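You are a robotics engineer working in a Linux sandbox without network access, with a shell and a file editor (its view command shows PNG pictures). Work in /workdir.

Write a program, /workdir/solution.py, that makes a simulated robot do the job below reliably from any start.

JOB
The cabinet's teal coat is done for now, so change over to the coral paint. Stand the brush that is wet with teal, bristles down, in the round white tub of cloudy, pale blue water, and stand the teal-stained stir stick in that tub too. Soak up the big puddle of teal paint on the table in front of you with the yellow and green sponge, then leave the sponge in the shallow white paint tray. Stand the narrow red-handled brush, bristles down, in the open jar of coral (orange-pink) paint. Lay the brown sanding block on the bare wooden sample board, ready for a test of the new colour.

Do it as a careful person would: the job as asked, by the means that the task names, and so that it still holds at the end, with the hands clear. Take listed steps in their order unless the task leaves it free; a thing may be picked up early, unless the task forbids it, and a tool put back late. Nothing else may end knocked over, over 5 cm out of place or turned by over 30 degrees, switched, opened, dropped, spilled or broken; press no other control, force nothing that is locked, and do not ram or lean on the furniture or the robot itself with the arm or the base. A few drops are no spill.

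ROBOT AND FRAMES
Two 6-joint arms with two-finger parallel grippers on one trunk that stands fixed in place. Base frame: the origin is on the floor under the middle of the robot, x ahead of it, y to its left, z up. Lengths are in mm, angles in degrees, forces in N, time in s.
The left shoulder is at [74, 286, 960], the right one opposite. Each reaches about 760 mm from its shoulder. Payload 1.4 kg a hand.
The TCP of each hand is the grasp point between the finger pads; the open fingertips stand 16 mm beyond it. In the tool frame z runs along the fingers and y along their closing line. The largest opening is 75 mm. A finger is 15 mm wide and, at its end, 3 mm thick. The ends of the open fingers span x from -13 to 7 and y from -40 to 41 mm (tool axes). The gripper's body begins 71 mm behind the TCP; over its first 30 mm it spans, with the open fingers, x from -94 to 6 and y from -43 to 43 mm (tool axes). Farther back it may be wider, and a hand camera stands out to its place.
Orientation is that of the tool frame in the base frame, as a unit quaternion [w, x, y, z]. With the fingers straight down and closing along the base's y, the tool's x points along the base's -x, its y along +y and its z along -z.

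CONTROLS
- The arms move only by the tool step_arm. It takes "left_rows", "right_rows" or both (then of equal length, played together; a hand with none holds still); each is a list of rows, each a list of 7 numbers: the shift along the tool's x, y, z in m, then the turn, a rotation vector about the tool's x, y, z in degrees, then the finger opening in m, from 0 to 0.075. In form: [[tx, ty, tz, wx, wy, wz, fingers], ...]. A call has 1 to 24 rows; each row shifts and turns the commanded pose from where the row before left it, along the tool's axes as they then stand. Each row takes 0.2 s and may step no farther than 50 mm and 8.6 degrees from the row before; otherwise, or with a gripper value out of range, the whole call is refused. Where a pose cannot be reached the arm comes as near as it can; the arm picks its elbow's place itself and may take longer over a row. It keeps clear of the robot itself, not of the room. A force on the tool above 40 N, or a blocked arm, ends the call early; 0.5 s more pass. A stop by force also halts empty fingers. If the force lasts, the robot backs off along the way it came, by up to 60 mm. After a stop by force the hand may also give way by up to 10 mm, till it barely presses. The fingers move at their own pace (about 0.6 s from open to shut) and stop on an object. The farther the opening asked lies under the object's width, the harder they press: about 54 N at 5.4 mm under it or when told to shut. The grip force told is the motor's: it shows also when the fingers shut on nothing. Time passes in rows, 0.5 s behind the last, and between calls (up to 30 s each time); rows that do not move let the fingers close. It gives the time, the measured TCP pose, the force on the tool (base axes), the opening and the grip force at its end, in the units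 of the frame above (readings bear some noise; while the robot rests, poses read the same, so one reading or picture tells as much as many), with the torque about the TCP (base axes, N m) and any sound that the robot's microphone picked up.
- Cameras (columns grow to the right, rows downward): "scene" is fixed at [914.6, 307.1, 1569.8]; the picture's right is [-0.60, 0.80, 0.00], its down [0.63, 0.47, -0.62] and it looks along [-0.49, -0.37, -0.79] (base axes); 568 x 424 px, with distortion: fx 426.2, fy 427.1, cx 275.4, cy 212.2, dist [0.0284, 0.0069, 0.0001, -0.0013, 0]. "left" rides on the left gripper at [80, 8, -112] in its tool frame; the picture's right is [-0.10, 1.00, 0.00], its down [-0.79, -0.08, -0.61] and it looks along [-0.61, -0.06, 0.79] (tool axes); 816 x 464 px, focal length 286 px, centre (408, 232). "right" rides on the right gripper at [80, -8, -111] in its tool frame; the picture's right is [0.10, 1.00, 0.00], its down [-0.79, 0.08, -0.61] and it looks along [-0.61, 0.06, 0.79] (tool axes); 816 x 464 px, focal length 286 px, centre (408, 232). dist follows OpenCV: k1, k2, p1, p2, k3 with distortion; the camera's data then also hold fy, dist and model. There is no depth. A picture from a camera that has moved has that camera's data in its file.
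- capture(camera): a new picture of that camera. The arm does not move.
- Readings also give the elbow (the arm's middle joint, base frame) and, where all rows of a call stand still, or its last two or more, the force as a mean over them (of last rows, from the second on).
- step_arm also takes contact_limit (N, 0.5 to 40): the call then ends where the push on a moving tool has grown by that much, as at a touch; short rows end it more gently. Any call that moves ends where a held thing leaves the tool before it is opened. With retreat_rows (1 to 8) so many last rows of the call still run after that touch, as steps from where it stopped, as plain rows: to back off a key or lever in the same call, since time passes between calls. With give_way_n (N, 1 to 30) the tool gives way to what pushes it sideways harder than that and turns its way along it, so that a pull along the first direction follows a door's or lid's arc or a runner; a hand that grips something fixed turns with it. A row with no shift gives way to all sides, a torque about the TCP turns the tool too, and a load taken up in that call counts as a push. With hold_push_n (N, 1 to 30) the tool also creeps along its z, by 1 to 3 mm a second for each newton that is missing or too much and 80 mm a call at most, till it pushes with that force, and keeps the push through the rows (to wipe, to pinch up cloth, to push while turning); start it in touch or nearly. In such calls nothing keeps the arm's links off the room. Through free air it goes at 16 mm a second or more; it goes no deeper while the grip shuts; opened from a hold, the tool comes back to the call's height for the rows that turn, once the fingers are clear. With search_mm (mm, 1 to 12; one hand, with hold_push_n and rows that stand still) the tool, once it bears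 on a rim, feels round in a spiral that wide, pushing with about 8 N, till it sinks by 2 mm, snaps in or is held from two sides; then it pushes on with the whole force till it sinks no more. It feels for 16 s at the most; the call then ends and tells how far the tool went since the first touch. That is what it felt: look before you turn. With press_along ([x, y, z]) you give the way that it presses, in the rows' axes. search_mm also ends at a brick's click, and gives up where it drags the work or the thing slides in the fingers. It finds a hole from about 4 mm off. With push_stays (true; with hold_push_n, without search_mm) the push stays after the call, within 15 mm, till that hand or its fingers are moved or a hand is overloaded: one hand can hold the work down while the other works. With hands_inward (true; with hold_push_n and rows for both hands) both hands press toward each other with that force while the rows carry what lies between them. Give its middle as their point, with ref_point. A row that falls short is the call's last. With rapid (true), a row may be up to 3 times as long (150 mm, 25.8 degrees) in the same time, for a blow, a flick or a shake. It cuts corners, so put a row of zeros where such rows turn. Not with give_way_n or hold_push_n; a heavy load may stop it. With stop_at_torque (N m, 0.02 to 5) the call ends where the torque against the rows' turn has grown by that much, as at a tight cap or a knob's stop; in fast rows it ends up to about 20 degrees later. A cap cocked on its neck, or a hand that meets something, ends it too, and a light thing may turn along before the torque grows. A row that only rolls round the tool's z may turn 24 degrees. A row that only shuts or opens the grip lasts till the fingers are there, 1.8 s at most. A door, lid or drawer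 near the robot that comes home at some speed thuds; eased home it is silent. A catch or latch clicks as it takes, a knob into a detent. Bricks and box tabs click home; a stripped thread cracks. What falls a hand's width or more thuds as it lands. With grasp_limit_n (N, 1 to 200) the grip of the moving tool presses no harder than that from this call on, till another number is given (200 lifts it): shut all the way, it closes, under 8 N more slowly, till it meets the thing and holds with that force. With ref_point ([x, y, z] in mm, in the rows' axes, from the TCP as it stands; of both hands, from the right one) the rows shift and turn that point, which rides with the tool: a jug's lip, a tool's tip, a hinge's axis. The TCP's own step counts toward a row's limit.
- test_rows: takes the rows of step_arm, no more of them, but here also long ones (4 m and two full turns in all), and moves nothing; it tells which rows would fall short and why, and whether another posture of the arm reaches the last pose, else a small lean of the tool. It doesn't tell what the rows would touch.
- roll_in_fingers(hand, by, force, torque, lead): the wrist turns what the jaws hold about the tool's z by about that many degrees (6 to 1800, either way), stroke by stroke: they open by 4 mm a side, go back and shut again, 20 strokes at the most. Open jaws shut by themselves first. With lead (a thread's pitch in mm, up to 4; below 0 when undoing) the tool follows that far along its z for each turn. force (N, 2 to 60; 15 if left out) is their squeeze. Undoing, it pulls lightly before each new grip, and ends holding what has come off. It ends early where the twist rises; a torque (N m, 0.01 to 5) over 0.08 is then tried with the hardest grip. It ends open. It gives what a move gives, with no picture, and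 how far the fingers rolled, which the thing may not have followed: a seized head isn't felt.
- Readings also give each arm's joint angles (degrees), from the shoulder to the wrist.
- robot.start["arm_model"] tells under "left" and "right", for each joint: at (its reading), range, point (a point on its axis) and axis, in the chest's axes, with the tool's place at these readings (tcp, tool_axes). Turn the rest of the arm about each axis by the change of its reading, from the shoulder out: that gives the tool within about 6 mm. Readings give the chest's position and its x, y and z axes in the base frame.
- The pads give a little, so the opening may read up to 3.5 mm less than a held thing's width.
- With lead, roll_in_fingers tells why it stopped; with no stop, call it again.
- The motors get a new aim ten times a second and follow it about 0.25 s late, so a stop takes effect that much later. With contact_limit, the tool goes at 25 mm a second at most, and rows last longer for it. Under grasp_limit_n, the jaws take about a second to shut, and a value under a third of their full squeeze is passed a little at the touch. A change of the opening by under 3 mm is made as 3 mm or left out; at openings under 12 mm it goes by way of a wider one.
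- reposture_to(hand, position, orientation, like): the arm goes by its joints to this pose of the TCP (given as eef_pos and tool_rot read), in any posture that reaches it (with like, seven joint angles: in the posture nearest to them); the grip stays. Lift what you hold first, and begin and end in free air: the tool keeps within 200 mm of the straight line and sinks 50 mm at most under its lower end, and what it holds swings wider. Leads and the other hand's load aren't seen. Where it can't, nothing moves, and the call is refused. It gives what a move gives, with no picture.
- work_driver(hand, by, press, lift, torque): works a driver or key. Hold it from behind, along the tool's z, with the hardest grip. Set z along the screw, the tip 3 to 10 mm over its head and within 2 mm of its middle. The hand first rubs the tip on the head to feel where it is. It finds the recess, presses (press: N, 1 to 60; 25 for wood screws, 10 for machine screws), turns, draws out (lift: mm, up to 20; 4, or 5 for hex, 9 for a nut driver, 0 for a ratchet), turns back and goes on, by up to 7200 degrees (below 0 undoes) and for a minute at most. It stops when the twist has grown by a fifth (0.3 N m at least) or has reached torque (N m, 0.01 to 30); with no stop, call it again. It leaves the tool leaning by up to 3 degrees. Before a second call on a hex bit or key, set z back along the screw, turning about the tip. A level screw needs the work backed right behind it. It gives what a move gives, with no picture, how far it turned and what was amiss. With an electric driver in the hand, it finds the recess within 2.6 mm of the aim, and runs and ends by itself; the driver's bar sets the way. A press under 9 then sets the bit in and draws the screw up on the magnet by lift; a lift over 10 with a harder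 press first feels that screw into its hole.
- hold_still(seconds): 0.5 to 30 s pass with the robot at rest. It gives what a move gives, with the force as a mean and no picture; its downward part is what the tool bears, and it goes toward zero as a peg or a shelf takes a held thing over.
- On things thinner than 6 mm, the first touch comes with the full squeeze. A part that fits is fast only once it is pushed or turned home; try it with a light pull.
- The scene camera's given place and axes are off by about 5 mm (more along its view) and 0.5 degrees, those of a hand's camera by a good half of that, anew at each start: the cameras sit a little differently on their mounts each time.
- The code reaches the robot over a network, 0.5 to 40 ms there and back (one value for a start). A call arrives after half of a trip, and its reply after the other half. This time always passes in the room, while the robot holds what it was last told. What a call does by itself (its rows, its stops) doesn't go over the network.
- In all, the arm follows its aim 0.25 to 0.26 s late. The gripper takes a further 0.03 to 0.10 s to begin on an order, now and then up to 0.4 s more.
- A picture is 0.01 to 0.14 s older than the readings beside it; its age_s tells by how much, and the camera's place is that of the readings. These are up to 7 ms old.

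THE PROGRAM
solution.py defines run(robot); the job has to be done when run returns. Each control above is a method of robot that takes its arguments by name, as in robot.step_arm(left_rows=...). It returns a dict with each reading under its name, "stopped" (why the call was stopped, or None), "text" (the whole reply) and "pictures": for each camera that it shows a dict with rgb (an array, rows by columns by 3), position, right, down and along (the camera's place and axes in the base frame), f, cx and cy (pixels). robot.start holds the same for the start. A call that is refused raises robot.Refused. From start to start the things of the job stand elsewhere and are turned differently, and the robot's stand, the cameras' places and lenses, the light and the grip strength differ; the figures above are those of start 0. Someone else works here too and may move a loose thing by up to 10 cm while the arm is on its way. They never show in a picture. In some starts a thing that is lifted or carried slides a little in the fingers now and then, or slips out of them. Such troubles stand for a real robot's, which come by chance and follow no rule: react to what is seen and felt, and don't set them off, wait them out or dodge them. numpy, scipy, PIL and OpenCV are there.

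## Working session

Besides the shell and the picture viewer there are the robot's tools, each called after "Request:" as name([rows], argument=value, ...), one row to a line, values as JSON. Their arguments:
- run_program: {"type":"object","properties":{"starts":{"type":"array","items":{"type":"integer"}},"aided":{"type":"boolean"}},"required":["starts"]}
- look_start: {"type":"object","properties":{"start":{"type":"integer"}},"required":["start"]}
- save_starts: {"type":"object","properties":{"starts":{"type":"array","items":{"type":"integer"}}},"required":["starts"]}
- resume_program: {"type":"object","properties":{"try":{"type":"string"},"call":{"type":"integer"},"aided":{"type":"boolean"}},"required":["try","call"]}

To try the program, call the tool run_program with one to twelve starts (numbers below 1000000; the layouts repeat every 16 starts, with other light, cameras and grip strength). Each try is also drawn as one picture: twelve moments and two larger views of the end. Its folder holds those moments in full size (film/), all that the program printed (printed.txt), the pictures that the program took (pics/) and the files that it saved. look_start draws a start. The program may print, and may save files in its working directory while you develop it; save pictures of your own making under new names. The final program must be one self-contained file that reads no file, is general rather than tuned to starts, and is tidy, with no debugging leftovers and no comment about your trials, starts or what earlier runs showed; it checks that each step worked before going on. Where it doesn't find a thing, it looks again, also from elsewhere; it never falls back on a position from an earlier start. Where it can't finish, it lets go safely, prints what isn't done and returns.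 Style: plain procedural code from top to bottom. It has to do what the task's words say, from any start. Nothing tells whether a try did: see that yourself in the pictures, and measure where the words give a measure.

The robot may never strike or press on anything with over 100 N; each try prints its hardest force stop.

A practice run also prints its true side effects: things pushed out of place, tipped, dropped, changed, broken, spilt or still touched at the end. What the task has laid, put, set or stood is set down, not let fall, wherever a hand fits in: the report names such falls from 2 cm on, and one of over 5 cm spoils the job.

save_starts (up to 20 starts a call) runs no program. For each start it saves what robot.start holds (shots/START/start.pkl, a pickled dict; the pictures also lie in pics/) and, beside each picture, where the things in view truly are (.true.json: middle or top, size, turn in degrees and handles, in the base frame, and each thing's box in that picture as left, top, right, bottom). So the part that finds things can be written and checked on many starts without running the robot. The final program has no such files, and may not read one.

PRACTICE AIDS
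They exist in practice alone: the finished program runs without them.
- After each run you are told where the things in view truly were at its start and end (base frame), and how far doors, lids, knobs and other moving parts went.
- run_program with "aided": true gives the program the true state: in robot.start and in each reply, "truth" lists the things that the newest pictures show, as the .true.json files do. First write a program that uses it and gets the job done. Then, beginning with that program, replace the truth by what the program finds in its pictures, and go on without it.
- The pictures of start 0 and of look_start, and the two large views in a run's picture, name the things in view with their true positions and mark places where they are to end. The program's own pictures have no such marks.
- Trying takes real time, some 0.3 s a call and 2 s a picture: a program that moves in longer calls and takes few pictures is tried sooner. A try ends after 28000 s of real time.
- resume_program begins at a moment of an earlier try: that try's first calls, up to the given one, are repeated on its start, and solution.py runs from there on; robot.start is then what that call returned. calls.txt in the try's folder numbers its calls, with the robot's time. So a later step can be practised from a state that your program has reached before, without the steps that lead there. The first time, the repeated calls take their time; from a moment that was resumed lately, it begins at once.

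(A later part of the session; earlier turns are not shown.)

Request:
run_program(starts=[1,10,0,14], aided=true)

```text
start 1: the program ran to its end; ended at 429 s after 290 calls; force stops 0; side effects: wax sponge is still touched; picture: runs/010_start1/film.png
truly, at the start (base frame, mm): wet paint brush middle [400.0, -238.0, 727.0], turned -90.0 degrees; brush water tub middle [653.0, -48.0, 770.0], turned 176.0 degrees; used stir stick middle [480.0, -280.0, 722.0], turned -90.0 degrees; wax sponge middle [540.0, -230.0, 736.0]; white paint tray middle [668.0, -255.0, 730.0], turned 89.0 degrees; sanding block middle [499.0, 249.0, 735.0], turned -90.0 degrees; bare sample board middle [676.0, 150.0, 727.0], turned 178.0 degrees; narrow paint brush middle [428.0, 311.0, 725.0], turned -97.0 degrees; coral paint jar middle [495.0, 65.0, 754.0], turned -30.0 degrees
truly, at the end (base frame, mm): wet paint brush middle [686.0, -77.0, 819.0], turned 139.0 degrees; brush water tub middle [653.0, -48.0, 770.0], turned 176.0 degrees; used stir stick middle [690.0, -20.0, 812.0], turned -135.0 degrees; wax sponge middle [519.0, -259.0, 1141.0]; white paint tray middle [668.0, -255.0, 730.0], turned 89.0 degrees; sanding block middle [499.0, 249.0, 735.0], turned -90.0 degrees; bare sample board middle [676.0, 150.0, 727.0], turned 178.0 degrees; narrow paint brush middle [428.0, 311.0, 725.0], turned -97.0 degrees; coral paint jar middle [495.0, 65.0, 754.0], turned -30.0 degrees; coral paint jar lid middle [450.0, 750.0, 727.0], turned -90.0 degrees
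truly, parts that move: hair dryer switch slides from 0 (shut) to 26 (open) mm: -0 at the start, -0 to -0 on the way, -0 at the end
the stir stick has slid in the fingers
the stir stick has slid in the fingers
LEFT [16, 0] 2243
LEFT [0, 0] 2243
the sponge has slid in the fingers
the sponge can't be set down as it is held
the sponge can't be set down as it is held
the sponge can't be set down as it is held
the sponge can't be set down as it is held
the sponge can't be set down as it is held
the sponge can't be set down as it is held
the sponge can't be set down as it is held
the sponge can't be set down as it is held
the sponge can't be set down as it is held
the sponge can't be set down as it is held
the sponge can't be set down as it is held
the sponge can't be set down as it is held
the sponge can't be set down as it is held
the sponge can't be set down as it is held
the sponge can't be set down as it is held
the sponge can't be set down as it is held
the sponge can't be set down as it is held
the sponge can't be set down as it is held
the sponge can't be set down as it is held
the sponge can't be set down as it is held
the sponge can't be set down as it is held
the sponge can't be set down as it is held
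Not done: the sponge isn't at the tray.
Not done: the red brush isn't at the coral jar.
Not done: the sanding block isn't at the sample board.

start 10: the program ran to its end; ended at 342 s after 157 calls; force stops 0; side effects: wax sponge is still touched; picture: runs/010_start10/film.png
truly, at the start (base frame, mm): wet paint brush middle [450.0, -238.0, 727.0], turned -90.0 degrees; brush water tub middle [711.0, -98.0, 770.0], turned 176.0 degrees; used stir stick middle [479.0, -405.0, 722.0], turned 10.0 degrees; wax sponge middle [586.0, -277.0, 736.0]; white paint tray middle [720.0, -240.0, 730.0], turned -90.0 degrees; sanding block middle [552.0, 328.0, 735.0], turned -177.0 degrees; bare sample board middle [773.0, 225.0, 727.0], turned -13.0 degrees; narrow paint brush middle [421.0, 106.0, 725.0], turned 80.0 degrees; coral paint jar middle [681.0, 23.0, 754.0], turned 89.0 degrees
truly, at the end (base frame, mm): wet paint brush middle [745.0, -125.0, 818.0], turned 141.0 degrees; brush water tub middle [711.0, -98.0, 770.0], turned 176.0 degrees; used stir stick middle [742.0, -68.0, 808.0], turned -98.0 degrees; wax sponge middle [544.0, -277.0, 1078.0]; white paint tray middle [720.0, -240.0, 730.0], turned -90.0 degrees; sanding block middle [552.0, 328.0, 735.0], turned -177.0 degrees; bare sample board middle [773.0, 225.0, 727.0], turned -13.0 degrees; narrow paint brush middle [421.0, 106.0, 725.0], turned 80.0 degrees; coral paint jar middle [681.0, 23.0, 754.0], turned 89.0 degrees; open wax tin middle [725.0, -405.0, 735.0], turned -90.0 degrees
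truly, parts that move: hair dryer switch slides from 0 (shut) to 26 (open) mm: -0 at the start, -0 to -0 on the way, -0 at the end
the puddle is out of reach
the puddle is out of reach
the puddle is out of reach
the puddle is out of reach
the puddle is out of reach
the puddle is out of reach
the puddle is out of reach
the puddle is out of reach
the sponge can't be set down as it is held
the sponge can't be set down as it is held
the sponge can't be set down as it is held
the sponge can't be set down as it is held
the sponge can't be set down as it is held
the sponge can't be set down as it is held
the sponge can't be set down as it is held
the sponge can't be set down as it is held
the sponge can't be set down as it is held
the sponge can't be set down as it is held
the sponge can't be set down as it is held
the sponge can't be set down as it is held
the sponge can't be set down as it is held
the sponge can't be set down as it is held
the sponge can't be set down as it is held
the sponge can't be set down as it is held
Not done: the sponge isn't at the tray.
Not done: the red brush isn't at the coral jar.
Not done: the sanding block isn't at the sample board.

start 0: the program ran to its end; ended at 309 s after 158 calls; force stops 0; side effects: wax sponge is still touched; picture: runs/010_start0/film.png
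truly, at the start (base frame, mm): wet paint brush middle [330.0, -281.0, 727.0], turned -84.0 degrees; brush water tub middle [549.0, -131.0, 770.0], turned 1.0 degrees; used stir stick middle [430.0, -330.0, 722.0], turned -90.0 degrees; wax sponge middle [512.0, -274.0, 736.0]; white paint tray middle [620.0, -290.0, 730.0], turned -90.0 degrees; sanding block middle [427.0, 129.0, 735.0], turned 79.0 degrees; bare sample board middle [669.0, 210.0, 727.0], turned -68.0 degrees; narrow paint brush middle [357.0, 166.0, 725.0], turned -89.0 degrees; coral paint jar middle [406.0, -32.0, 754.0], turned -94.0 degrees
truly, at the end (base frame, mm): wet paint brush middle [584.0, -110.0, 815.0], turned -149.0 degrees; brush water tub middle [549.0, -131.0, 770.0], turned 1.0 degrees; used stir stick middle [586.0, -161.0, 813.0], turned 138.0 degrees; wax sponge middle [580.0, -289.0, 987.0]; white paint tray middle [620.0, -290.0, 730.0], turned -90.0 degrees; sanding block middle [427.0, 129.0, 735.0], turned 79.0 degrees; bare sample board middle [669.0, 210.0, 727.0], turned -68.0 degrees; narrow paint brush middle [357.0, 166.0, 725.0], turned -89.0 degrees; coral paint jar middle [406.0, -32.0, 754.0], turned -94.0 degrees; open wax tin middle [625.0, -455.0, 735.0], turned -90.0 degrees; flat screwdriver middle [820.0, -310.0, 735.0], turned -5.0 degrees; coral paint jar lid middle [400.0, 700.0, 727.0], turned -90.0 degrees; hair dryer middle [868.0, -133.0, 743.0], turned 92.0 degrees; hair dryer switch middle [895.0, -176.0, 764.0], slid to -0.0 (shut 0.0, open 26.0)
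truly, parts that move: hair dryer switch slides from 0 (shut) to 26 (open) mm: -0 at the start, -0 to -0 on the way, -0 at the end
the teal brush isn't where it was
LEFT [0, 0] 3024
the tray has moved
the sponge can't be set down as it is held
the sponge can't be set down as it is held
the sponge can't be set down as it is held
the sponge can't be set down as it is held
the sponge can't be set down as it is held
the sponge can't be set down as it is held
the sponge can't be set down as it is held
the sponge can't be set down as it is held
the sponge can't be set down as it is held
the sponge can't be set down as it is held
the sponge can't be set down as it is held
the sponge can't be set down as it is held
the sponge can't be set down as it is held
the sponge can't be set down as it is held
the sponge can't be set down as it is held
the sponge can't be set down as it is held
the sponge can't be set down as it is held
the sponge can't be set down as it is held
the sponge can't be set down as it is held
the sponge can't be set down as it is held
the sponge can't be set down as it is held
the sponge can't be set down as it is held
the sponge can't be set down as it is held
Not done: the sponge isn't at the tray.
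Not done: the red brush isn't at the coral jar.
Not done: the sanding block isn't at the sample board.

start 14: the program ran to its end; ended at 206 s after 97 calls; force stops 27, the hardest at 40 N; side effects: wax sponge is still touched; picture: runs/010_start14/film.png
truly, at the start (base frame, mm): wet paint brush middle [418.0, -225.0, 727.0], turned -107.0 degrees; brush water tub middle [721.0, -40.0, 770.0], turned 73.0 degrees; used stir stick middle [501.0, -328.0, 722.0], turned -92.0 degrees; wax sponge middle [560.0, -260.0, 736.0]; white paint tray middle [670.0, -240.0, 730.0], turned -90.0 degrees; sanding block middle [507.0, 221.0, 735.0], turned -84.0 degrees; bare sample board middle [708.0, 262.0, 727.0], turned -140.0 degrees; narrow paint brush middle [411.0, 214.0, 725.0], turned 105.0 degrees; coral paint jar middle [585.0, -54.0, 754.0], turned -109.0 degrees
truly, at the end (base frame, mm): wet paint brush middle [706.0, 0.0, 818.0], turned -68.0 degrees; brush water tub middle [721.0, -40.0, 770.0], turned 73.0 degrees; used stir stick middle [501.0, -328.0, 722.0], turned -92.0 degrees; wax sponge middle [445.0, -5.0, 771.0]; white paint tray middle [670.0, -240.0, 730.0], turned -90.0 degrees; sanding block middle [507.0, 221.0, 735.0], turned -84.0 degrees; bare sample board middle [708.0, 262.0, 727.0], turned -140.0 degrees; narrow paint brush middle [411.0, 214.0, 725.0], turned 105.0 degrees; coral paint jar middle [585.0, -54.0, 754.0], turned -109.0 degrees; cream paint jar middle [870.0, 90.0, 764.0], turned -80.0 degrees; cream paint jar lid middle [870.0, 90.0, 804.0], turned -80.0 degrees; hair dryer middle [918.0, -83.0, 743.0], turned 92.0 degrees; coral paint jar lid middle [450.0, 750.0, 727.0], turned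 -90.0 degrees
truly, parts that move: hair dryer switch slides from 0 (shut) to 26 (open) mm: -0 at the start, -0 to -0 on the way, -0 at the end
d didn't get clear: stopped in row 4 (right hand): the force on the tool passed its limit at 40 N (the readings are from after the stop); the commanded pose is now the measured one
the sponge can't be set down as it is held
the right hand didn't get clear: stopped in row 3 (right hand): the force on the tool passed its limit at 40 N (the readings are from after the stop); the commanded pose is now the measured one
the sponge can't be set down as it is held
the right hand didn't get clear: stopped in row 3 (right hand): the force on the tool passed its limit at 40 N (the readings are from after the stop); the commanded pose is now the measured one
the sponge can't be set down as it is held
the right hand didn't get clear: stopped in row 3 (right hand): the force on the tool passed its limit at 40 N (the readings are from after the stop); the commanded pose is now the measured one
the sponge can't be set down as it is held
the right hand didn't get clear: stopped in row 4 (right hand): the force on the tool passed its limit at 40 N (the readings are from after the stop); the commanded pose is now the measured one
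the sponge can't be set down as it is held
the right hand didn't get clear: stopped in row 3 (right hand): the force on the tool passed its limit at 40 N (the readings are from after the stop); the commanded pose is now the measured one
the sponge can't be set down as it is held
the right hand didn't get clear: stopped in row 4 (right hand): the force on the tool passed its limit at 40 N (the readings are from after the stop); the commanded pose is now the measured one
the sponge can't be set down as it is held
the right hand didn't get clear: stopped in row 3 (right hand): the force on the tool passed its limit at 40 N (the readings are from after the stop); the commanded pose is now the measured one
the sponge can't be set down as it is held
the right hand didn't get clear: stopped in row 6 (right hand): the force on the tool passed its limit at 40 N (the readings are from after the stop); the commanded pose is now the measured one
the sponge can't be set down as it is held
the right hand didn't get clear: stopped in row 4 (right hand): the force on the tool passed its limit at 40 N (the readings are from after the stop); the commanded pose is now the measured one
Not done: the stir stick isn't at the tub.
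Not done: the sponge isn't at the tray.
Not done: the red brush isn't at the coral jar.
Not done: the sanding block isn't at the sample board.
```

```bash
cd /workdir && cat > dev/lg.sh <<'P'
#!/bin/bash
# lg.sh run from to : log lines between call numbers
awk -v a=$2 -v b=$3 '{ if (match($0,/#[0-9]+/)) n=substr($0,RSTART+1,RLENGTH-1)+0; if (n>=a && n<=b) print }' /workdir/runs/$1/log.txt | sed -e 's/  */ /g' | cut -c1-${4:-190}
P
chmod +x dev/lg.sh; dev/lg.sh 010_start1 22 140 | grep -v "settle\|locate"
```

```text
 #22 t40 look right teah 0.93/0.4
 ~ teal brush EST right c[692, -108, 939] yaw 137 tilt 59 TRUE c[692, -97, 926] yaw 141.0 tilt 58 z [825.0, 1027.0]
 #23 t40 look scene spoe 1.00/1.0 sank 0.99/0.9 samd 0.95/1.0 redh 0.98/0.6 tubb 0.80/0.6 tray 1.00/1.0 stik 0.84/0.9
 ~ tub EST table c[649, -62, 770] yaw 0 tilt 0 TRUE c[653, -48, 770] yaw 176.0 tilt 0 z [720.0, 820.0]
 #24 t42 line right to [ 707. -126. 966.] err [-1.2 -0.6 -6.3] 0.7deg op 24
 #27 t43 look right teah 0.92/0.4
 ~ teal brush EST right c[697, -106, 933] yaw 134 tilt 62 TRUE c[702, -94, 932] yaw 136.0 tilt 62 z [828.0, 1036.0]
 #28 t43 look scene spoe 1.00/1.0 sank 0.99/1.0 samd 0.94/1.0 redh 1.00/0.7 tubb 0.82/0.6 tray 1.00/1.0 stik 0.82/0.9
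 ~ tub EST table c[649, -62, 770] yaw 0 tilt 0 TRUE c[653, -48, 770] yaw 176.0 tilt 0 z [720.0, 820.0]
 #29 t46 line right to [ 691. -110. 880.] err [-1.2 0.5 -3.4] 0.6deg op 24
 #32 t49 line right to [ 690. -109. 869.] err [ 1.3 -0.1 2.1] 0.4deg op 24
 #33 t50 set_grip right 49.0 -> 48.7 0N
 #34 t52 line right to [ 638. -100. 902.] err [-1.5 -1.3 -5.2] 0.6deg op 49
 #34 t52 put right tub 
 #35 t58 travel right to [ 230. -470. 1000.] err [ 2.5 -1. 2.6] 0.7deg op 49
 #36 t59 set_grip right 75.0 -> 74.8 0N
 #37 t59 search teal brush -> (array([679., -93., 820.]), 134) TRUE c[686, -76, 818] yaw 139.0 tilt 44 z [734.0, 903.0]
 #37 t59 look right teah 0.80/0.4 spoe 1.00/0.7 tubb 0.68/0.3 tray 1.00/0.6 stik 0.78/1.0
 ~ teal brush EST tub c[679, -92, 820] yaw 134 tilt 45 TRUE c[686, -76, 818] yaw 139.0 tilt 44 z [734.0, 903.0]
 #38 t59 search teal brush -> None TRUE c[686, -76, 818] yaw 139.0 tilt 44 z [734.0, 903.0]
 #38 t59 look scene spoe 1.00/1.0 sank 0.99/1.0 samd 1.00/1.0 redh 0.99/1.0 tubb 0.90/0.7 corr 0.77/1.0 tray 1.00/1.0 stik 0.81/0.9
 ~ teal brush EST tub c[679, -92, 820] yaw 134 tilt 45 TRUE c[686, -76, 818] yaw 139.0 tilt 44 z [734.0, 903.0]
 #39 t59 search teal brush -> None TRUE c[686, -76, 818] yaw 139.0 tilt 44 z [734.0, 903.0]
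 #39 t59 look scene spoe 1.00/1.0 sank 1.00/1.0 samd 1.00/1.0 redh 0.99/1.0 tubb 0.91/0.7 corr 0.77/1.0 tray 1.00/0.9 stik 0.81/0.9
 ~ teal brush EST tub c[679, -92, 820] yaw 134 tilt 45 TRUE c[686, -76, 818] yaw 139.0 tilt 44 z [734.0, 903.0]
 #40 t59 search teal brush -> None TRUE c[686, -76, 818] yaw 139.0 tilt 44 z [734.0, 903.0]
 #40 t59 look left sank 0.81/1.0 samd 0.99/1.0 redh 0.95/1.0 corr 1.00/0.3
 ~ teal brush EST tub c[679, -92, 820] yaw 134 tilt 45 TRUE c[686, -76, 818] yaw 139.0 tilt 44 z [734.0, 903.0]
 #41 t59 look right teah 0.84/0.4 spoe 1.00/0.7 tubb 0.70/0.3 tray 1.00/0.6 stik 0.80/1.0
 ~ teal brush EST tub c[679, -92, 820] yaw 133 tilt 45 TRUE c[686, -76, 818] yaw 139.0 tilt 44 z [734.0, 903.0]
#41 t59 advance teal brush EST tub c[679, -92, 820] yaw 133 tilt 45 TRUE c[686, -76, 818] yaw 139.0 tilt 44 z [734.0, 903.0]
 #42 t59 look scene spoe 1.00/1.0 sank 1.00/1.0 samd 1.00/1.0 redh 0.99/1.0 tubb 0.91/0.7 corr 0.77/1.0 tray 1.00/1.0 stik 0.82/0.9
 ~ stir stick EST table c[468, -289, 722] yaw -92 tilt 0 TRUE c[480, -280, 722] yaw -90.0 tilt 0 z [720.0, 724.0]
 #43 t59 look scene spoe 1.00/1.0 sank 0.99/1.0 samd 1.00/1.0 redh 0.99/1.0 tubb 0.90/0.7 corr 0.85/1.0 tray 1.00/0.9 stik 0.82/0.9
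 ~ tub EST table c[649, -63, 770] yaw 0 tilt 0 TRUE c[653, -48, 770] yaw 176.0 tilt 0 z [720.0, 820.0]
 #43 t59 plan stir stick -> ('sponge', 'table', 'right')
 #44 t70 travel right to [ 531. -241. 850.] err [ 5.4 -0.9 -0.5] 0.9deg op 75
 #45 t70 look right spoe 1.00/1.0 tubb 1.00/0.1 tray 0.98/0.7 stik 0.85/0.9
 ~ sponge EST table c[530, -241, 736] yaw 110 tilt 0 TRUE c[540, -230, 736] yaw None tilt None z 752.0
 #46 t72 line right to [ 530. -241. 785.] err [ 0.1 -0.9 -2.2] 0.3deg op 75
 #47 t72 look right spoe 1.00/0.7 tray 0.94/0.6 stik 0.72/0.7
 ~ sponge EST table c[530, -241, 736] yaw 111 tilt 0 TRUE c[540, -230, 736] yaw None tilt None z 752.0
 #48 t73 line right to [ 530. -241. 785.] err [ 1. 0.2 -1.2] 0.1deg op 75
 #51 t77 line right to [ 530. -241. 743.] err [0.6 0.4 0.6] 0.1deg op 75
 #52 t79 set_grip right 0.0 -> 54.2 5N
 #53 t81 line right to [ 530. -241. 803.] err [-0. -1. -2.3] 0.6deg op 54
 #54 t81 look right spoe 0.64/0.5 tray 0.97/0.5 stik 0.82/0.8
 ~ sponge EST right c[530, -242, 793] yaw 110 tilt 2 TRUE c[540, -231, 795] yaw None tilt None z 811.0
 #55 t81 look scene sank 1.00/1.0 samd 1.00/1.0 redh 0.99/1.0 tubb 0.91/0.7 corr 0.77/1.0 tray 1.00/0.9 stik 0.90/0.5
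 #55 t81 take right sponge grasp [-0. 0. 23.] [ -0. 0. -10.]
 #57 t91 travel right to [ 533. -280. 792.] err [1.6 0.2 0.9] 0.2deg op 54
 #58 t91 search sponge -> (array([ 536., -276., 792.]), -88) TRUE c[547, -263, 790] yaw None tilt None z 807.0
 #58 t91 look right teah 0.69/0.2 spoe 0.65/0.4 tubb 0.52/0.4 tray 0.97/0.7 stik 0.84/0.5
 ~ sponge EST right c[536, -276, 791] yaw -88 tilt 3 TRUE c[547, -263, 790] yaw None tilt None z 807.0
 #59 t91 look scene spoe 0.86/0.4 sank 1.00/1.0 samd 1.00/1.0 redh 0.99/1.0 tubb 0.90/0.7 corr 0.77/1.0 tray 1.00/0.9 stik 1.00/0.2
 #60 t94 line right to [ 532. -279. 757.] err [ 0.9 -0.3 -0.9] 0.3deg op 54
 #61 t94 search sponge -> None TRUE c[545, -267, 754] yaw None tilt None z 770.0
 #61 t94 look right teah 0.00/0.1 spoe 0.57/0.3 tray 1.00/0.5 stik 0.88/0.4
 ~ sponge EST right c[534, -279, 755] yaw -90 tilt 0 TRUE c[545, -267, 754] yaw None tilt None z 770.0
 #62 t94 look scene spoe 0.79/0.5 sank 0.99/1.0 samd 1.00/1.0 redh 0.99/1.0 tubb 0.91/0.7 corr 0.77/1.0 tray 1.00/1.0 stik 0.95/0.2
 #63 t96 line right to [ 532. -279. 745.] err [ 0.7 -0.6 -0.2] 0.1deg op 54
 #64 t97 line right to [ 532. -279. 734.] err [ 0.6 -0.7 2.7] 0.2deg op 54
 #65 t98 set_grip right 75.0 -> 75.0 0N
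 #66 t100 line right to [ 532. -279. 797.] err [ 1.2 -1.2 -1.9] 0.2deg op 75
 #66 t100 put right table 
#66 t100 advance stir stick EST table c[467, -289, 722] yaw -92 tilt 0 TRUE c[480, -280, 722] yaw -90.0 tilt 0 z [720.0, 724.0]
 #67 t100 look scene spoe 1.00/0.5 sank 1.00/1.0 samd 1.00/1.0 redh 0.99/1.0 tubb 0.90/0.7 corr 0.85/1.0 tray 1.00/0.9 stik 0.93/0.4
 ~ stir stick EST table c[467, -289, 722] yaw -92 tilt 0 TRUE c[480, -280, 722] yaw -90.0 tilt 0 z [720.0, 724.0]
 #68 t100 look scene spoe 1.00/0.6 sank 1.00/1.0 samd 1.00/1.0 redh 0.99/1.0 tubb 0.90/0.7 corr 0.77/1.0 tray 1.00/0.9 stik 0.93/0.4
 ~ tub EST table c[648, -63, 770] yaw 0 tilt 0 TRUE c[653, -48, 770] yaw 176.0 tilt 0 z [720.0, 820.0]
 #68 t100 plan stir stick -> ('stir stick', 'tub', 'right')
 #69 t103 travel right to [ 470. -219. 814.] err [-0.3 0.5 -2.6] 0.3deg op 75
 #70 t103 look right spoe 1.00/0.6 tubb 0.75/0.5 tray 0.97/0.5 stik 0.82/0.6
 ~ stir stick EST table c[467, -288, 722] yaw -92 tilt 0 TRUE c[480, -280, 722] yaw -90.0 tilt 0 z [720.0, 724.0]
 #71 t106 line right to [ 469. -218. 749.] err [-1.5 -0.8 -3. ] 0.3deg op 48
 #72 t106 look right spoe 1.00/0.3 tray 0.97/0.3 stik 0.77/0.5
 ~ stir stick EST table c[467, -289, 722] yaw -92 tilt 0 TRUE c[480, -280, 722] yaw -90.0 tilt 0 z [720.0, 724.0]
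 #73 t107 line right to [ 469. -219. 749.] err [ 0.3 -1. -2.3] 0.2deg op 45
 #77 t110 line right to [ 469. -219. 733.] err [-1.7 -0.7 2.3] 0.7deg op 45
 #80 t113 set_grip right 0.0 -> 16.8 53N
 #81 t115 line right to [ 469. -219. 795.] err [ 2.2 0.5 -1.2] 0.2deg op 17
 #82 t115 look right spoe 1.00/0.5 tubb 0.93/0.3 tray 0.94/0.5 stik 0.82/0.4
 ~ stir stick EST right c[469, -288, 780] yaw -92 tilt 1 TRUE c[482, -279, 779] yaw -90.0 tilt 1 z [776.0, 782.0]
 #83 t115 look scene spoe 1.00/0.9 sank 1.00/1.0 samd 1.00/1.0 redh 0.99/1.0 tubb 0.93/0.7 corr 0.84/0.9 tray 1.00/1.0 stik 0.87/0.8
 #83 t115 take right stir stick grasp [-70. 0. 15.5] [ 2.1 -0. -9.8]
 #85 t124 travel right to [ 590. -121. 1012.] err [ 0.7 1.1 -0.8] 0.5deg op 17
 #86 t124 search stir stick -> (array([ 558., -154., 930.]), -139) TRUE c[619, -88, 946] yaw 48.0 tilt 101 z [848.0, 1045.0]
 #86 t124 look right stik 0.69/0.3
 ~ stir stick EST right c[559, -154, 930] yaw -139 tilt 56 TRUE c[619, -88, 946] yaw 48.0 tilt 101 z [848.0, 1045.0]
 #87 t124 look scene spoe 1.00/1.0 sank 1.00/1.0 samd 1.00/1.0 redh 0.99/1.0 tubb 0.84/0.7 corr 0.81/0.9 tray 1.00/1.0 stik 0.10/0.8
 ~ tub EST table c[648, -63, 770] yaw 0 tilt 0 TRUE c[653, -48, 770] yaw 176.0 tilt 0 z [720.0, 820.0]
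 !!SETBACK #87 put the stir stick has slid in the fingers
 #88 t126 line right to [ 591. -120. 1032.] err [ 1.2 0.6 -0. ] 0.2deg op 17
#89 t127 withdraw -> None
 #90 t132 travel right to [ 552. -146. 778.] err [3.7 6.3 1.8] 1.9deg op 17
 #91 t132 search stir stick -> (array([ 479., -190., 767.]), -147) TRUE c[519, -159, 751] yaw -145.0 tilt 16 z [721.0, 781.0]
 #91 t132 look right teah 0.00/0.1 sank 0.00/0.1 samd 0.99/0.6 tubb 0.64/0.2 corr 1.00/0.6 tray 0.96/0.6 stik 0.75/0.4
 ~ stir stick EST right c[478, -189, 766] yaw -148 tilt 4 TRUE c[519, -159, 751] yaw -145.0 tilt 16 z [721.0, 781.0]
 #92 t132 look scene spoe 1.00/1.0 sank 1.00/1.0 samd 1.00/1.0 redh 0.99/1.0 tubb 0.90/0.7 corr 0.86/0.9 tray 1.00/1.0 stik 0.11/0.8
 !!SETBACK #92 put the stir stick has slid in the fingers
 #93 t136 line right to [ 560. -136. 872.] err [-0.5 0.7 -3.1] 0.7deg op 17
#94 t137 withdraw -> None
 #95 t140 travel right to [ 556. -149. 795.] err [-0.2 -0.4 -0.8] 0.2deg op 17
 #96 t140 look right teah 0.08/0.2 sank 0.00/0.2 samd 0.90/0.7 tubb 0.50/0.1 corr 0.96/0.6 tray 0.93/0.7 stik 0.70/0.4
 ~ stir stick EST right c[470, -199, 770] yaw -150 tilt 0 TRUE c[516, -169, 758] yaw -147.0 tilt 20 z [721.0, 795.0]
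 #97 t140 look scene spoe 1.00/1.0 sank 1.00/1.0 samd 1.00/1.0 redh 0.99/1.0 tubb 0.93/0.7 corr 0.79/1.0 tray 1.00/1.0 stik 0.09/0.7
 #98 t143 line right to [ 556. -149. 764.] err [2.3 0.6 7.3] 0.6deg op 17
 #101 t144 look right teah 0.00/0.2 spoe 0.65/0.3 samd 0.93/0.7 tubb 0.54/0.2 corr 0.93/0.7 tray 0.94/0.5 stik 0.75/0.4
 ~ stir stick EST right c[474, -198, 743] yaw -150 tilt 3 TRUE c[517, -169, 742] yaw -148.0 tilt 12 z [720.0, 764.0]
 #102 t144 look scene spoe 1.00/1.0 sank 1.00/1.0 samd 1.00/1.0 redh 0.99/1.0 tubb 0.90/0.7 corr 0.79/1.0 tray 1.00/1.0 stik 0.11/0.7
 #103 t147 line right to [ 557. -149. 749.] err [2. 0.4 6.1] 0.7deg op 17
 #106 t150 line right to [ 557. -149. 738.] err [ 3. -0.4 5.3] 0.7deg op 17
 #107 t151 set_grip right 42.0 -> 41.8 0N
 #108 t152 line right to [ 557. -149. 801.] err [-0.2 1.2 -1.5] 0.3deg op 42
 #108 t152 put right table 
 #108 t152 set_aside right -> None
#108 t152 advance stir stick EST table c[473, -198, 722] yaw -150 tilt 0 TRUE c[519, -169, 722] yaw -148.0 tilt 0 z [720.0, 724.0]
 #109 t152 search stir stick -> (array([ 511., -179., 722.]), -150) TRUE c[519, -169, 722] yaw -148.0 tilt 0 z [720.0, 724.0]
 #109 t152 look scene spoe 1.00/1.0 sank 1.00/1.0 samd 1.00/1.0 redh 0.99/1.0 tubb 0.88/0.7 corr 0.82/1.0 tray 1.00/1.0 stik 0.84/1.0
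 ~ stir stick EST table c[511, -179, 722] yaw -150 tilt 0 TRUE c[519, -169, 722] yaw -148.0 tilt 0 z [720.0, 724.0]
 #110 t152 look scene spoe 1.00/1.0 sank 1.00/1.0 samd 1.00/1.0 redh 0.99/1.0 tubb 0.90/0.7 corr 0.82/1.0 tray 1.00/1.0 stik 0.83/1.0
 ~ tub EST table c[648, -64, 770] yaw 0 tilt 0 TRUE c[653, -48, 770] yaw 176.0 tilt 0 z [720.0, 820.0]
 #110 t152 plan stir stick -> ('stir stick', 'table', 'right')
 #111 t157 travel right to [ 558. -152. 814.] err [1.4 0.8 0.3] 0.2deg op 75
 #112 t157 look right teah 0.54/0.2 sank 1.00/0.4 samd 1.00/0.4 tubb 0.92/0.5 corr 0.93/0.7 tray 0.99/0.8 stik 0.80/0.4
 ~ stir stick EST table c[510, -178, 722] yaw -150 tilt 0 TRUE c[519, -169, 722] yaw -148.0 tilt 0 z [720.0, 724.0]
 #113 t159 line right to [ 558. -150. 749.] err [-1.4 -0.3 -2. ] 0.1deg op 44
 #114 t159 look right teah 0.07/0.1 spoe 0.42/0.1 sank 0.00/0.1 samd 0.98/0.4 corr 1.00/0.7 tray 1.00/0.5 stik 0.86/0.4
 ~ stir stick EST table c[510, -179, 722] yaw -150 tilt 0 TRUE c[519, -169, 722] yaw -148.0 tilt 0 z [720.0, 724.0]
 #115 t161 line right to [ 557. -151. 749.] err [-1.8 0.1 -1.9] 0.4deg op 44
 #117 t163 line right to [ 557. -151. 733.] err [-1.2 0.8 2.9] 0.4deg op 44
 #120 t165 set_grip right 0.0 -> 16.8 53N
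 #121 t167 line right to [ 557. -151. 795.] err [-2.2 -1.8 -2.5] 0.4deg op 17
 #122 t167 look right teah 0.06/0.1 sank 0.58/0.1 samd 1.00/0.5 corr 0.75/0.6 tray 0.99/0.7 stik 0.90/0.4
 ~ stir stick EST right c[506, -179, 777] yaw -149 tilt 1 TRUE c[515, -169, 778] yaw -147.0 tilt 1 z [775.0, 781.0]
 #123 t167 look scene spoe 1.00/1.0 sank 1.00/1.0 samd 1.00/1.0 redh 0.99/1.0 tubb 0.90/0.7 corr 0.91/0.8 tray 1.00/1.0 stik 0.91/0.8
 #123 t167 take right stir stick grasp [-55. 0. 14.9] [-4.7 0. -8.8]
 #124 t170 travel right to [ 520. -170. 786.] err [-0.6 -0.4 -2.1] 0.5deg op 17
 #125 t170 look right teah 0.00/0.1 spoe 0.75/0.1 sank 0.85/0.4 samd 0.97/0.5 corr 0.94/0.4 tray 0.96/0.8 stik 0.85/0.4
 ~ stir stick EST right c[473, -198, 770] yaw -150 tilt 1 TRUE c[480, -190, 771] yaw -148.0 tilt 1 z [767.0, 774.0]
 #126 t170 look scene spoe 1.00/0.9 sank 1.00/1.0 samd 1.00/1.0 redh 0.99/1.0 tubb 0.90/0.7 corr 0.82/1.0 tray 1.00/1.0 stik 0.89/0.8
 #127 t173 line right to [ 521. -170. 756.] err [-2.9 -0.3 -2. ] 0.8deg op 17
 #129 t173 look right spoe 0.80/0.3 sank 0.54/0.6 samd 1.00/0.5 corr 1.00/0.6 tray 0.95/0.7 stik 0.90/0.4
 ~ stir stick EST right c[473, -198, 742] yaw -150 tilt 0 TRUE c[482, -189, 742] yaw -148.0 tilt 1 z [740.0, 744.0]
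 #130 t173 look scene spoe 1.00/0.9 sank 1.00/1.0 samd 1.00/1.0 redh 0.99/1.0 tubb 0.93/0.7 corr 0.77/1.0 tray 1.00/1.0 stik 0.90/0.8
 #131 t176 line right to [ 521. -170. 744.] err [-2. -0. -3.1] 0.6deg op 17
 #134 t178 line right to [ 521. -170. 733.] err [0.5 0.9 2.4] 0.3deg op 17
 #135 t180 set_grip right 42.0 -> 41.8 0N
 #136 t182 line right to [ 521. -170. 796.] err [-0.7 -0.8 -2. ] 0.3deg op 42
 #136 t182 put right table 
#136 t182 advance stir stick EST table c[473, -198, 722] yaw -150 tilt 0 TRUE c[483, -189, 722] yaw -148.0 tilt 0 z [720.0, 724.0]
 #137 t182 look scene spoe 1.00/1.0 sank 1.00/1.0 samd 1.00/1.0 redh 0.99/1.0 tubb 0.90/0.7 corr 0.82/1.0 tray 1.00/1.0 stik 0.84/1.0
 ~ stir stick EST table c[474, -199, 722] yaw -151 tilt 0 TRUE c[483, -189, 722] yaw -148.0 tilt 0 z [720.0, 724.0]
 #138 t182 look scene spoe 1.00/1.0 sank 1.00/1.0 samd 1.00/1.0 redh 0.99/1.0 tubb 0.91/0.7 corr 0.77/1.0 tray 1.00/1.0 stik 0.84/1.0
 ~ tub EST table c[649, -64, 770] yaw 0 tilt 0 TRUE c[653, -48, 770] yaw 176.0 tilt 0 z [720.0, 820.0]
 #138 t182 plan stir stick -> ('stir stick', 'tub', 'right')
 #139 t186 travel right to [ 509. -179. 815.] err [0.8 0.8 0.4] 0.5deg op 75
 #140 t186 look right spoe 0.74/0.5 sank 1.00/0.7 samd 0.42/0.2 redh 0.72/0.4 tubb 1.00/0.1 corr 1.00/0.8 tray 0.95/0.4 stik 0.81/0.7
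 ~ stir stick EST table c[473, -198, 722] yaw -150 tilt 0 TRUE c[483, -189, 722] yaw -148.0 tilt 0 z [720.0, 724.0]
```

View /workdir/runs/010_start1/film.png

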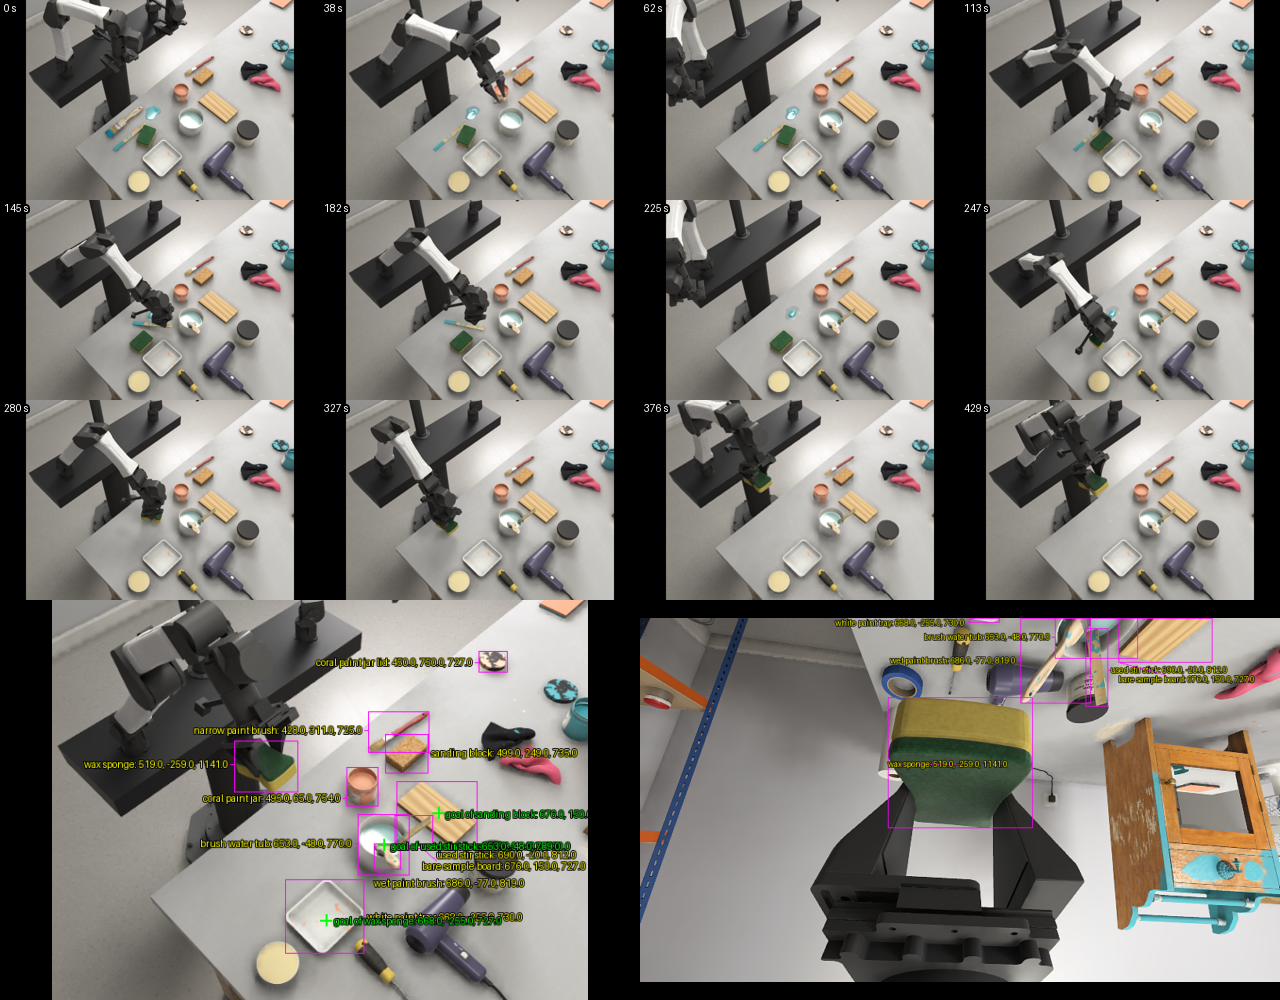

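```bash
cd /workdir && dev/lg.sh 010_start1 146 235 150| grep -v "settle\|locate\|look scene" | head -90
```

```text
 #147 t194 line right to [ 508. -179. 734.] err [-0.5 -0.5 1.7] 0.2deg op 44
 #150 t196 set_grip right 0.0 -> 16.8 53N
 #151 t198 line right to [ 508. -179. 796.] err [ 0.3 1.3 -1.1] 0.3deg op 17
 #152 t198 look right spoe 1.00/0.4 sank 0.84/0.6 samd 0.98/0.4 redh 0.76/0.2 corr 0.96/0.7 tray 0.98/0.8 stik 0.88/0.5
 ~ stir stick EST right c[474, -197, 780] yaw -150 tilt 1 TRUE c[484, -188, 780] yaw -148.0 tilt 0 z [777.0, 782.0]
 #153 t198 take right stir stick grasp [-40. 0. 16.] [ -0. 0. -10.]
 #155 t207 travel right to [682. -30. 987.] err [-0.2 0.9 -2.9] 0.3deg op 17
 #156 t207 search stir stick -> None TRUE c[691, -11, 942] yaw -134.0 tilt 78 z [843.0, 1040.0]
 #156 t207 look right stik 0.28/0.3
 ~ stir stick EST right c[686, -25, 943] yaw -135 tilt 79 TRUE c[691, -11, 942] yaw -134.0 tilt 78 z [843.0, 1040.0]
 #157 t207 search stir stick -> (array([689., -25., 939.]), -135) TRUE c[692, -11, 942] yaw -133.0 tilt 78 z [844.0, 1040.0]
 ~ stir stick EST right c[689, -23, 938] yaw -135 tilt 78 TRUE c[692, -11, 942] yaw -133.0 tilt 78 z [844.0, 1040.0]
 ~ tub EST table c[648, -64, 770] yaw 0 tilt 0 TRUE c[653, -48, 770] yaw 176.0 tilt 0 z [720.0, 820.0]
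 #158 t209 line right to [679. -33. 961.] err [ 0.3 1.2 -1.3] 0.6deg op 17
 #161 t210 search stir stick -> None TRUE c[688, -11, 916] yaw -134.0 tilt 79 z [818.0, 1015.0]
 #161 t210 look right stik 0.17/0.4
 ~ stir stick EST right c[686, -25, 914] yaw -135 tilt 79 TRUE c[688, -11, 916] yaw -134.0 tilt 79 z [818.0, 1015.0]
 #162 t210 search stir stick -> (array([686., -25., 913.]), -136) TRUE c[688, -11, 916] yaw -134.0 tilt 79 z [818.0, 1015.0]
 ~ stir stick EST right c[686, -25, 914] yaw -136 tilt 79 TRUE c[688, -11, 916] yaw -134.0 tilt 79 z [818.0, 1015.0]
 ~ tub EST table c[648, -64, 770] yaw 0 tilt 0 TRUE c[653, -48, 770] yaw 176.0 tilt 0 z [720.0, 820.0]
 #163 t214 line right to [676. -36. 875.] err [-0.1 0.7 -1. ] 0.4deg op 17
 #164 t215 line right to [676. -36. 864.] err [-0.6 -0. 0.7] 0.2deg op 17
 #165 t216 set_grip right 42.0 -> 41.8 0N
 #166 t218 line right to [634. -78. 878.] err [-0.9 0.2 -6.8] 0.7deg op 42
 #166 t218 put right tub 
 #167 t224 travel right to [ 230. -470. 1000.] err [0.6 1.1 0.2] 0.3deg op 42
 #168 t225 set_grip right 75.0 -> 74.8 0N
 #169 t225 search stir stick -> None TRUE c[690, -20, 812] yaw -135.0 tilt 60 z [724.0, 899.0]
 #169 t225 look right teah 0.80/0.4 spoe 1.00/0.6 tubb 0.75/0.3 tray 0.97/0.6
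 ~ stir stick EST tub c[683, -29, 822] yaw -135 tilt 79 TRUE c[690, -20, 812] yaw -135.0 tilt 60 z [724.0, 899.0]
 #170 t225 search stir stick -> (array([697., -47., 836.]), -167) TRUE c[690, -20, 812] yaw -135.0 tilt 60 z [724.0, 899.0]
 ~ stir stick EST tub c[696, -47, 836] yaw -167 tilt 70 TRUE c[690, -20, 812] yaw -135.0 tilt 60 z [724.0, 899.0]
#170 t225 advance stir stick EST tub c[696, -47, 836] yaw -167 tilt 70 TRUE c[690, -20, 812] yaw -135.0 tilt 60 z [724.0, 899.0]
 ~ sponge EST table c[534, -279, 736] yaw -90 tilt 0 TRUE c[546, -267, 736] yaw None tilt None z 752.0
 ~ tray EST table c[658, -271, 730] yaw 87 tilt 0 TRUE c[668, -255, 730] yaw 89.0 tilt 0 z [720.0, 740.0]
 #172 t225 plan sponge -> ('sponge', 'tray', 'right')
 #173 t232 travel right to [ 534. -279. 849.] err [3. 1.1 4.4] 1.2deg op 75
 #174 t232 look right teah 0.09/0.2 spoe 1.00/0.6 sank 0.85/0.6 samd 0.89/0.3 redh 0.82/0.2 tubb 0.83/0.3 corr 0.74/0.8 tray 1.00/0.6
 ~ sponge EST table c[534, -280, 736] yaw -90 tilt 0 TRUE c[546, -267, 736] yaw None tilt None z 752.0
 #175 t235 line right to [ 534. -280. 784.] err [-1.4 1.3 0.6] 0.2deg op 75
 #176 t235 look right teah 0.00/0.3 spoe 1.00/0.4 sank 0.54/0.6 samd 0.71/0.4 corr 1.00/0.8 tray 1.00/0.5 stik 0.04/0.3
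 ~ sponge EST table c[534, -281, 736] yaw -90 tilt 0 TRUE c[546, -267, 736] yaw None tilt None z 752.0
 #177 t236 line right to [ 534. -281. 784.] err [-0.3 1.2 1.1] 0.3deg op 75
 #180 t240 line right to [ 534. -281. 742.] err [-1.2 -0.4 -1.5] 0.1deg op 75
 #183 t244 set_grip right 0.0 -> 51.9 5N
 #184 t246 line right to [ 534. -281. 802.] err [-0.5 1.7 -3.1] 0.3deg op 49
 #185 t246 search teal brush -> None TRUE c[686, -77, 819] yaw 139.0 tilt 44 z [734.0, 903.0]
 #185 t246 search sponge -> None TRUE c[545, -267, 788] yaw None tilt None z 806.0
 #185 t246 search tub -> None TRUE c[653, -48, 770] yaw 176.0 tilt 0 z [720.0, 820.0]
 #185 t246 search stir stick -> (array([694., -46., 840.]), -98) TRUE c[690, -20, 812] yaw -135.0 tilt 60 z [724.0, 899.0]
 #185 t246 look right teah 0.07/0.4 spoe 0.43/0.6 sank 0.80/0.4 samd 0.97/0.2 tubb 0.10/0.4 corr 1.00/0.6 tray 1.00/0.6 stik 0.58/0.3
 ~ sponge EST right c[533, -282, 789] yaw -90 tilt 1 TRUE c[545, -267, 788] yaw None tilt None z 806.0
 #186 t246 search stir stick -> (array([689., -40., 817.]), 175) TRUE c[690, -20, 812] yaw -135.0 tilt 60 z [724.0, 899.0]
 ~ sponge EST right c[533, -281, 788] yaw -90 tilt 1 TRUE c[545, -267, 789] yaw None tilt None z 806.0
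 #186 t246 take right sponge grasp [-0. 0. 21.9] [-4.7 0. -8.8]
 #187 t254 travel right to [ 457. -110. 785.] err [-2. 0.3 -1.9] 0.1deg op 49
 #188 t254 search sponge -> (array([ 454., -112., 773.]), -150) TRUE c[462, -103, 775] yaw None tilt None z 792.0
 #188 t254 look right teah 0.68/0.1 spoe 0.47/0.5 sank 0.96/0.7 samd 1.00/0.3 corr 0.83/0.3 tray 0.97/0.7
 ~ sponge EST right c[454, -111, 773] yaw -151 tilt 1 TRUE c[462, -103, 775] yaw None tilt None z 792.0
 #190 t258 line right to [ 457. -110. 742.] err [-1.1 0.7 1.4] 0.3deg op 49
 #193 t271 line right to [ 457. -110. 742.] err [ 3.4 -1.4 1.9] 0.8deg op 49
 #194 t273 line right to [ 457. -110. 792.] err [-2.1 1.3 -1.4] 0.2deg op 49
 #195 t275 travel right to [ 461. -250. 871.] err [-1.3 1. -3. ] 0.3deg op 49
 #195 t275 overlook right -> None
 #196 t275 search stir stick -> None TRUE c[690, -20, 812] yaw -135.0 tilt 60 z [724.0, 899.0]
 #196 t275 look right spoe 0.52/0.4 sank 1.00/0.6 samd 1.00/0.3 corr 0.80/0.7 tray 0.94/0.6 stik 0.19/0.4
 #198 t279 travel right to [ 481. -157. 785.] err [0.5 3.6 0.1] 0.4deg op 49
 #199 t279 search sponge -> None TRUE c[491, -144, 778] yaw None tilt None z 796.0
 #199 t279 look right teah 0.00/0.2 spoe 0.41/0.5 sank 0.95/0.6 samd 0.65/0.3 corr 0.90/0.6 tray 0.96/1.0
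 ~ sponge EST right c[480, -153, 776] yaw -150 tilt 0 TRUE c[491, -144, 778] yaw None tilt None z 796.0
 #200 t279 search sponge -> (array([ 482., -152., 782.]), -150) TRUE c[491, -144, 778] yaw None tilt None z 796.0
 ~ sponge EST right c[482, -153, 781] yaw -150 tilt 1 TRUE c[491, -144, 778] yaw None tilt None z 796.0
 #201 t283 line right to [ 478. -158. 738.] err [-1.3 -0.4 3.6] 0.3deg op 49
 #203 t290 line right to [ 478. -158. 738.] err [0.7 1.8 4.6] 0.4deg op 49
 #204 t291 line right to [ 478. -158. 788.] err [-0.1 -0.5 -0.7] 0.3deg op 49
 #205 t294 travel right to [ 504. -214. 889.] err [-1.5 2.1 0.9] 0.1deg op 49
 #205 t294 overlook right -> None
 #206 t294 look right spoe 0.00/0.5 sank 1.00/0.8 samd 0.97/0.2 redh 0.93/0.6 tubb 0.88/0.2 corr 0.93/0.7 tray 0.94/0.6 stik 0.14/0.1
 #207 t294 soak right -> None
 #208 t299 travel right to [ 442. -278. 791.] err [-1.5 0.6 -0.8] 0.4deg op 49
 #209 t299 search sponge -> (array([ 438., -276., 778.]), -180) TRUE c[451, -266, 780] yaw None tilt None z 798.0
 #209 t299 search stir stick -> (array([684., -39., 815.]), -140) TRUE c[690, -20, 812] yaw -135.0 tilt 60 z [724.0, 899.0]
 #209 t299 look right teah 0.00/0.3 spoe 0.54/0.4 samd 0.96/0.6 tubb 0.48/0.8 corr 0.00/0.2 tray 1.00/0.3 stik 0.69/0.5
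 ~ sponge EST right c[438, -276, 778] yaw -180 tilt 2 TRUE c[451, -266, 780] yaw None tilt None z 798.0
 #210 t299 search stir stick -> (array([693., -43., 827.]), 171) TRUE c[690, -20, 812] yaw -135.0 tilt 60 z [724.0, 899.0]
 #211 t302 line right to [ 443. -278. 766.] err [-2. 0.9 -1.5] 0.5deg op 49
 #213 t302 search teal brush -> None TRUE c[686, -77, 819] yaw 139.0 tilt 44 z [734.0, 903.0]
 #213 t302 search sponge -> None TRUE c[455, -268, 757] yaw None tilt None z 775.0
 #213 t302 search stir stick -> (array([688., -36., 822.]), -122) TRUE c[690, -20, 812] yaw -135.0 tilt 60 z [724.0, 899.0]
 #213 t302 look right teah 0.11/0.4 spoe 0.48/0.3 samd 0.81/0.7 tubb 0.72/0.7 tray 1.00/0.5 stik 0.54/0.5
```

```bash
cd /workdir && export OMP_NUM_THREADS=1; python dev/relook.py 010_start1 86,87
```

```text
86 right ['stir stick'] 0.7s stik 0.69/0.3
    stir stick EST right c[559, -154, 930] yaw -139 tilt 56 TRUE c[619, -88, 946] yaw 48.0 tilt 101
87 scene ['tub'] 0.7s spoe 1.00/1.0 sank 1.00/1.0 samd 1.00/1.0 redh 0.99/1.0 tubb 0.84/0.7 corr 0.81/0.9 tray 1.00/1.0 stik 0.10/0.8
    tub EST table c[648, -63, 770] yaw 0 tilt 0 TRUE c[653, -48, 770] yaw 176.0 tilt 0
```

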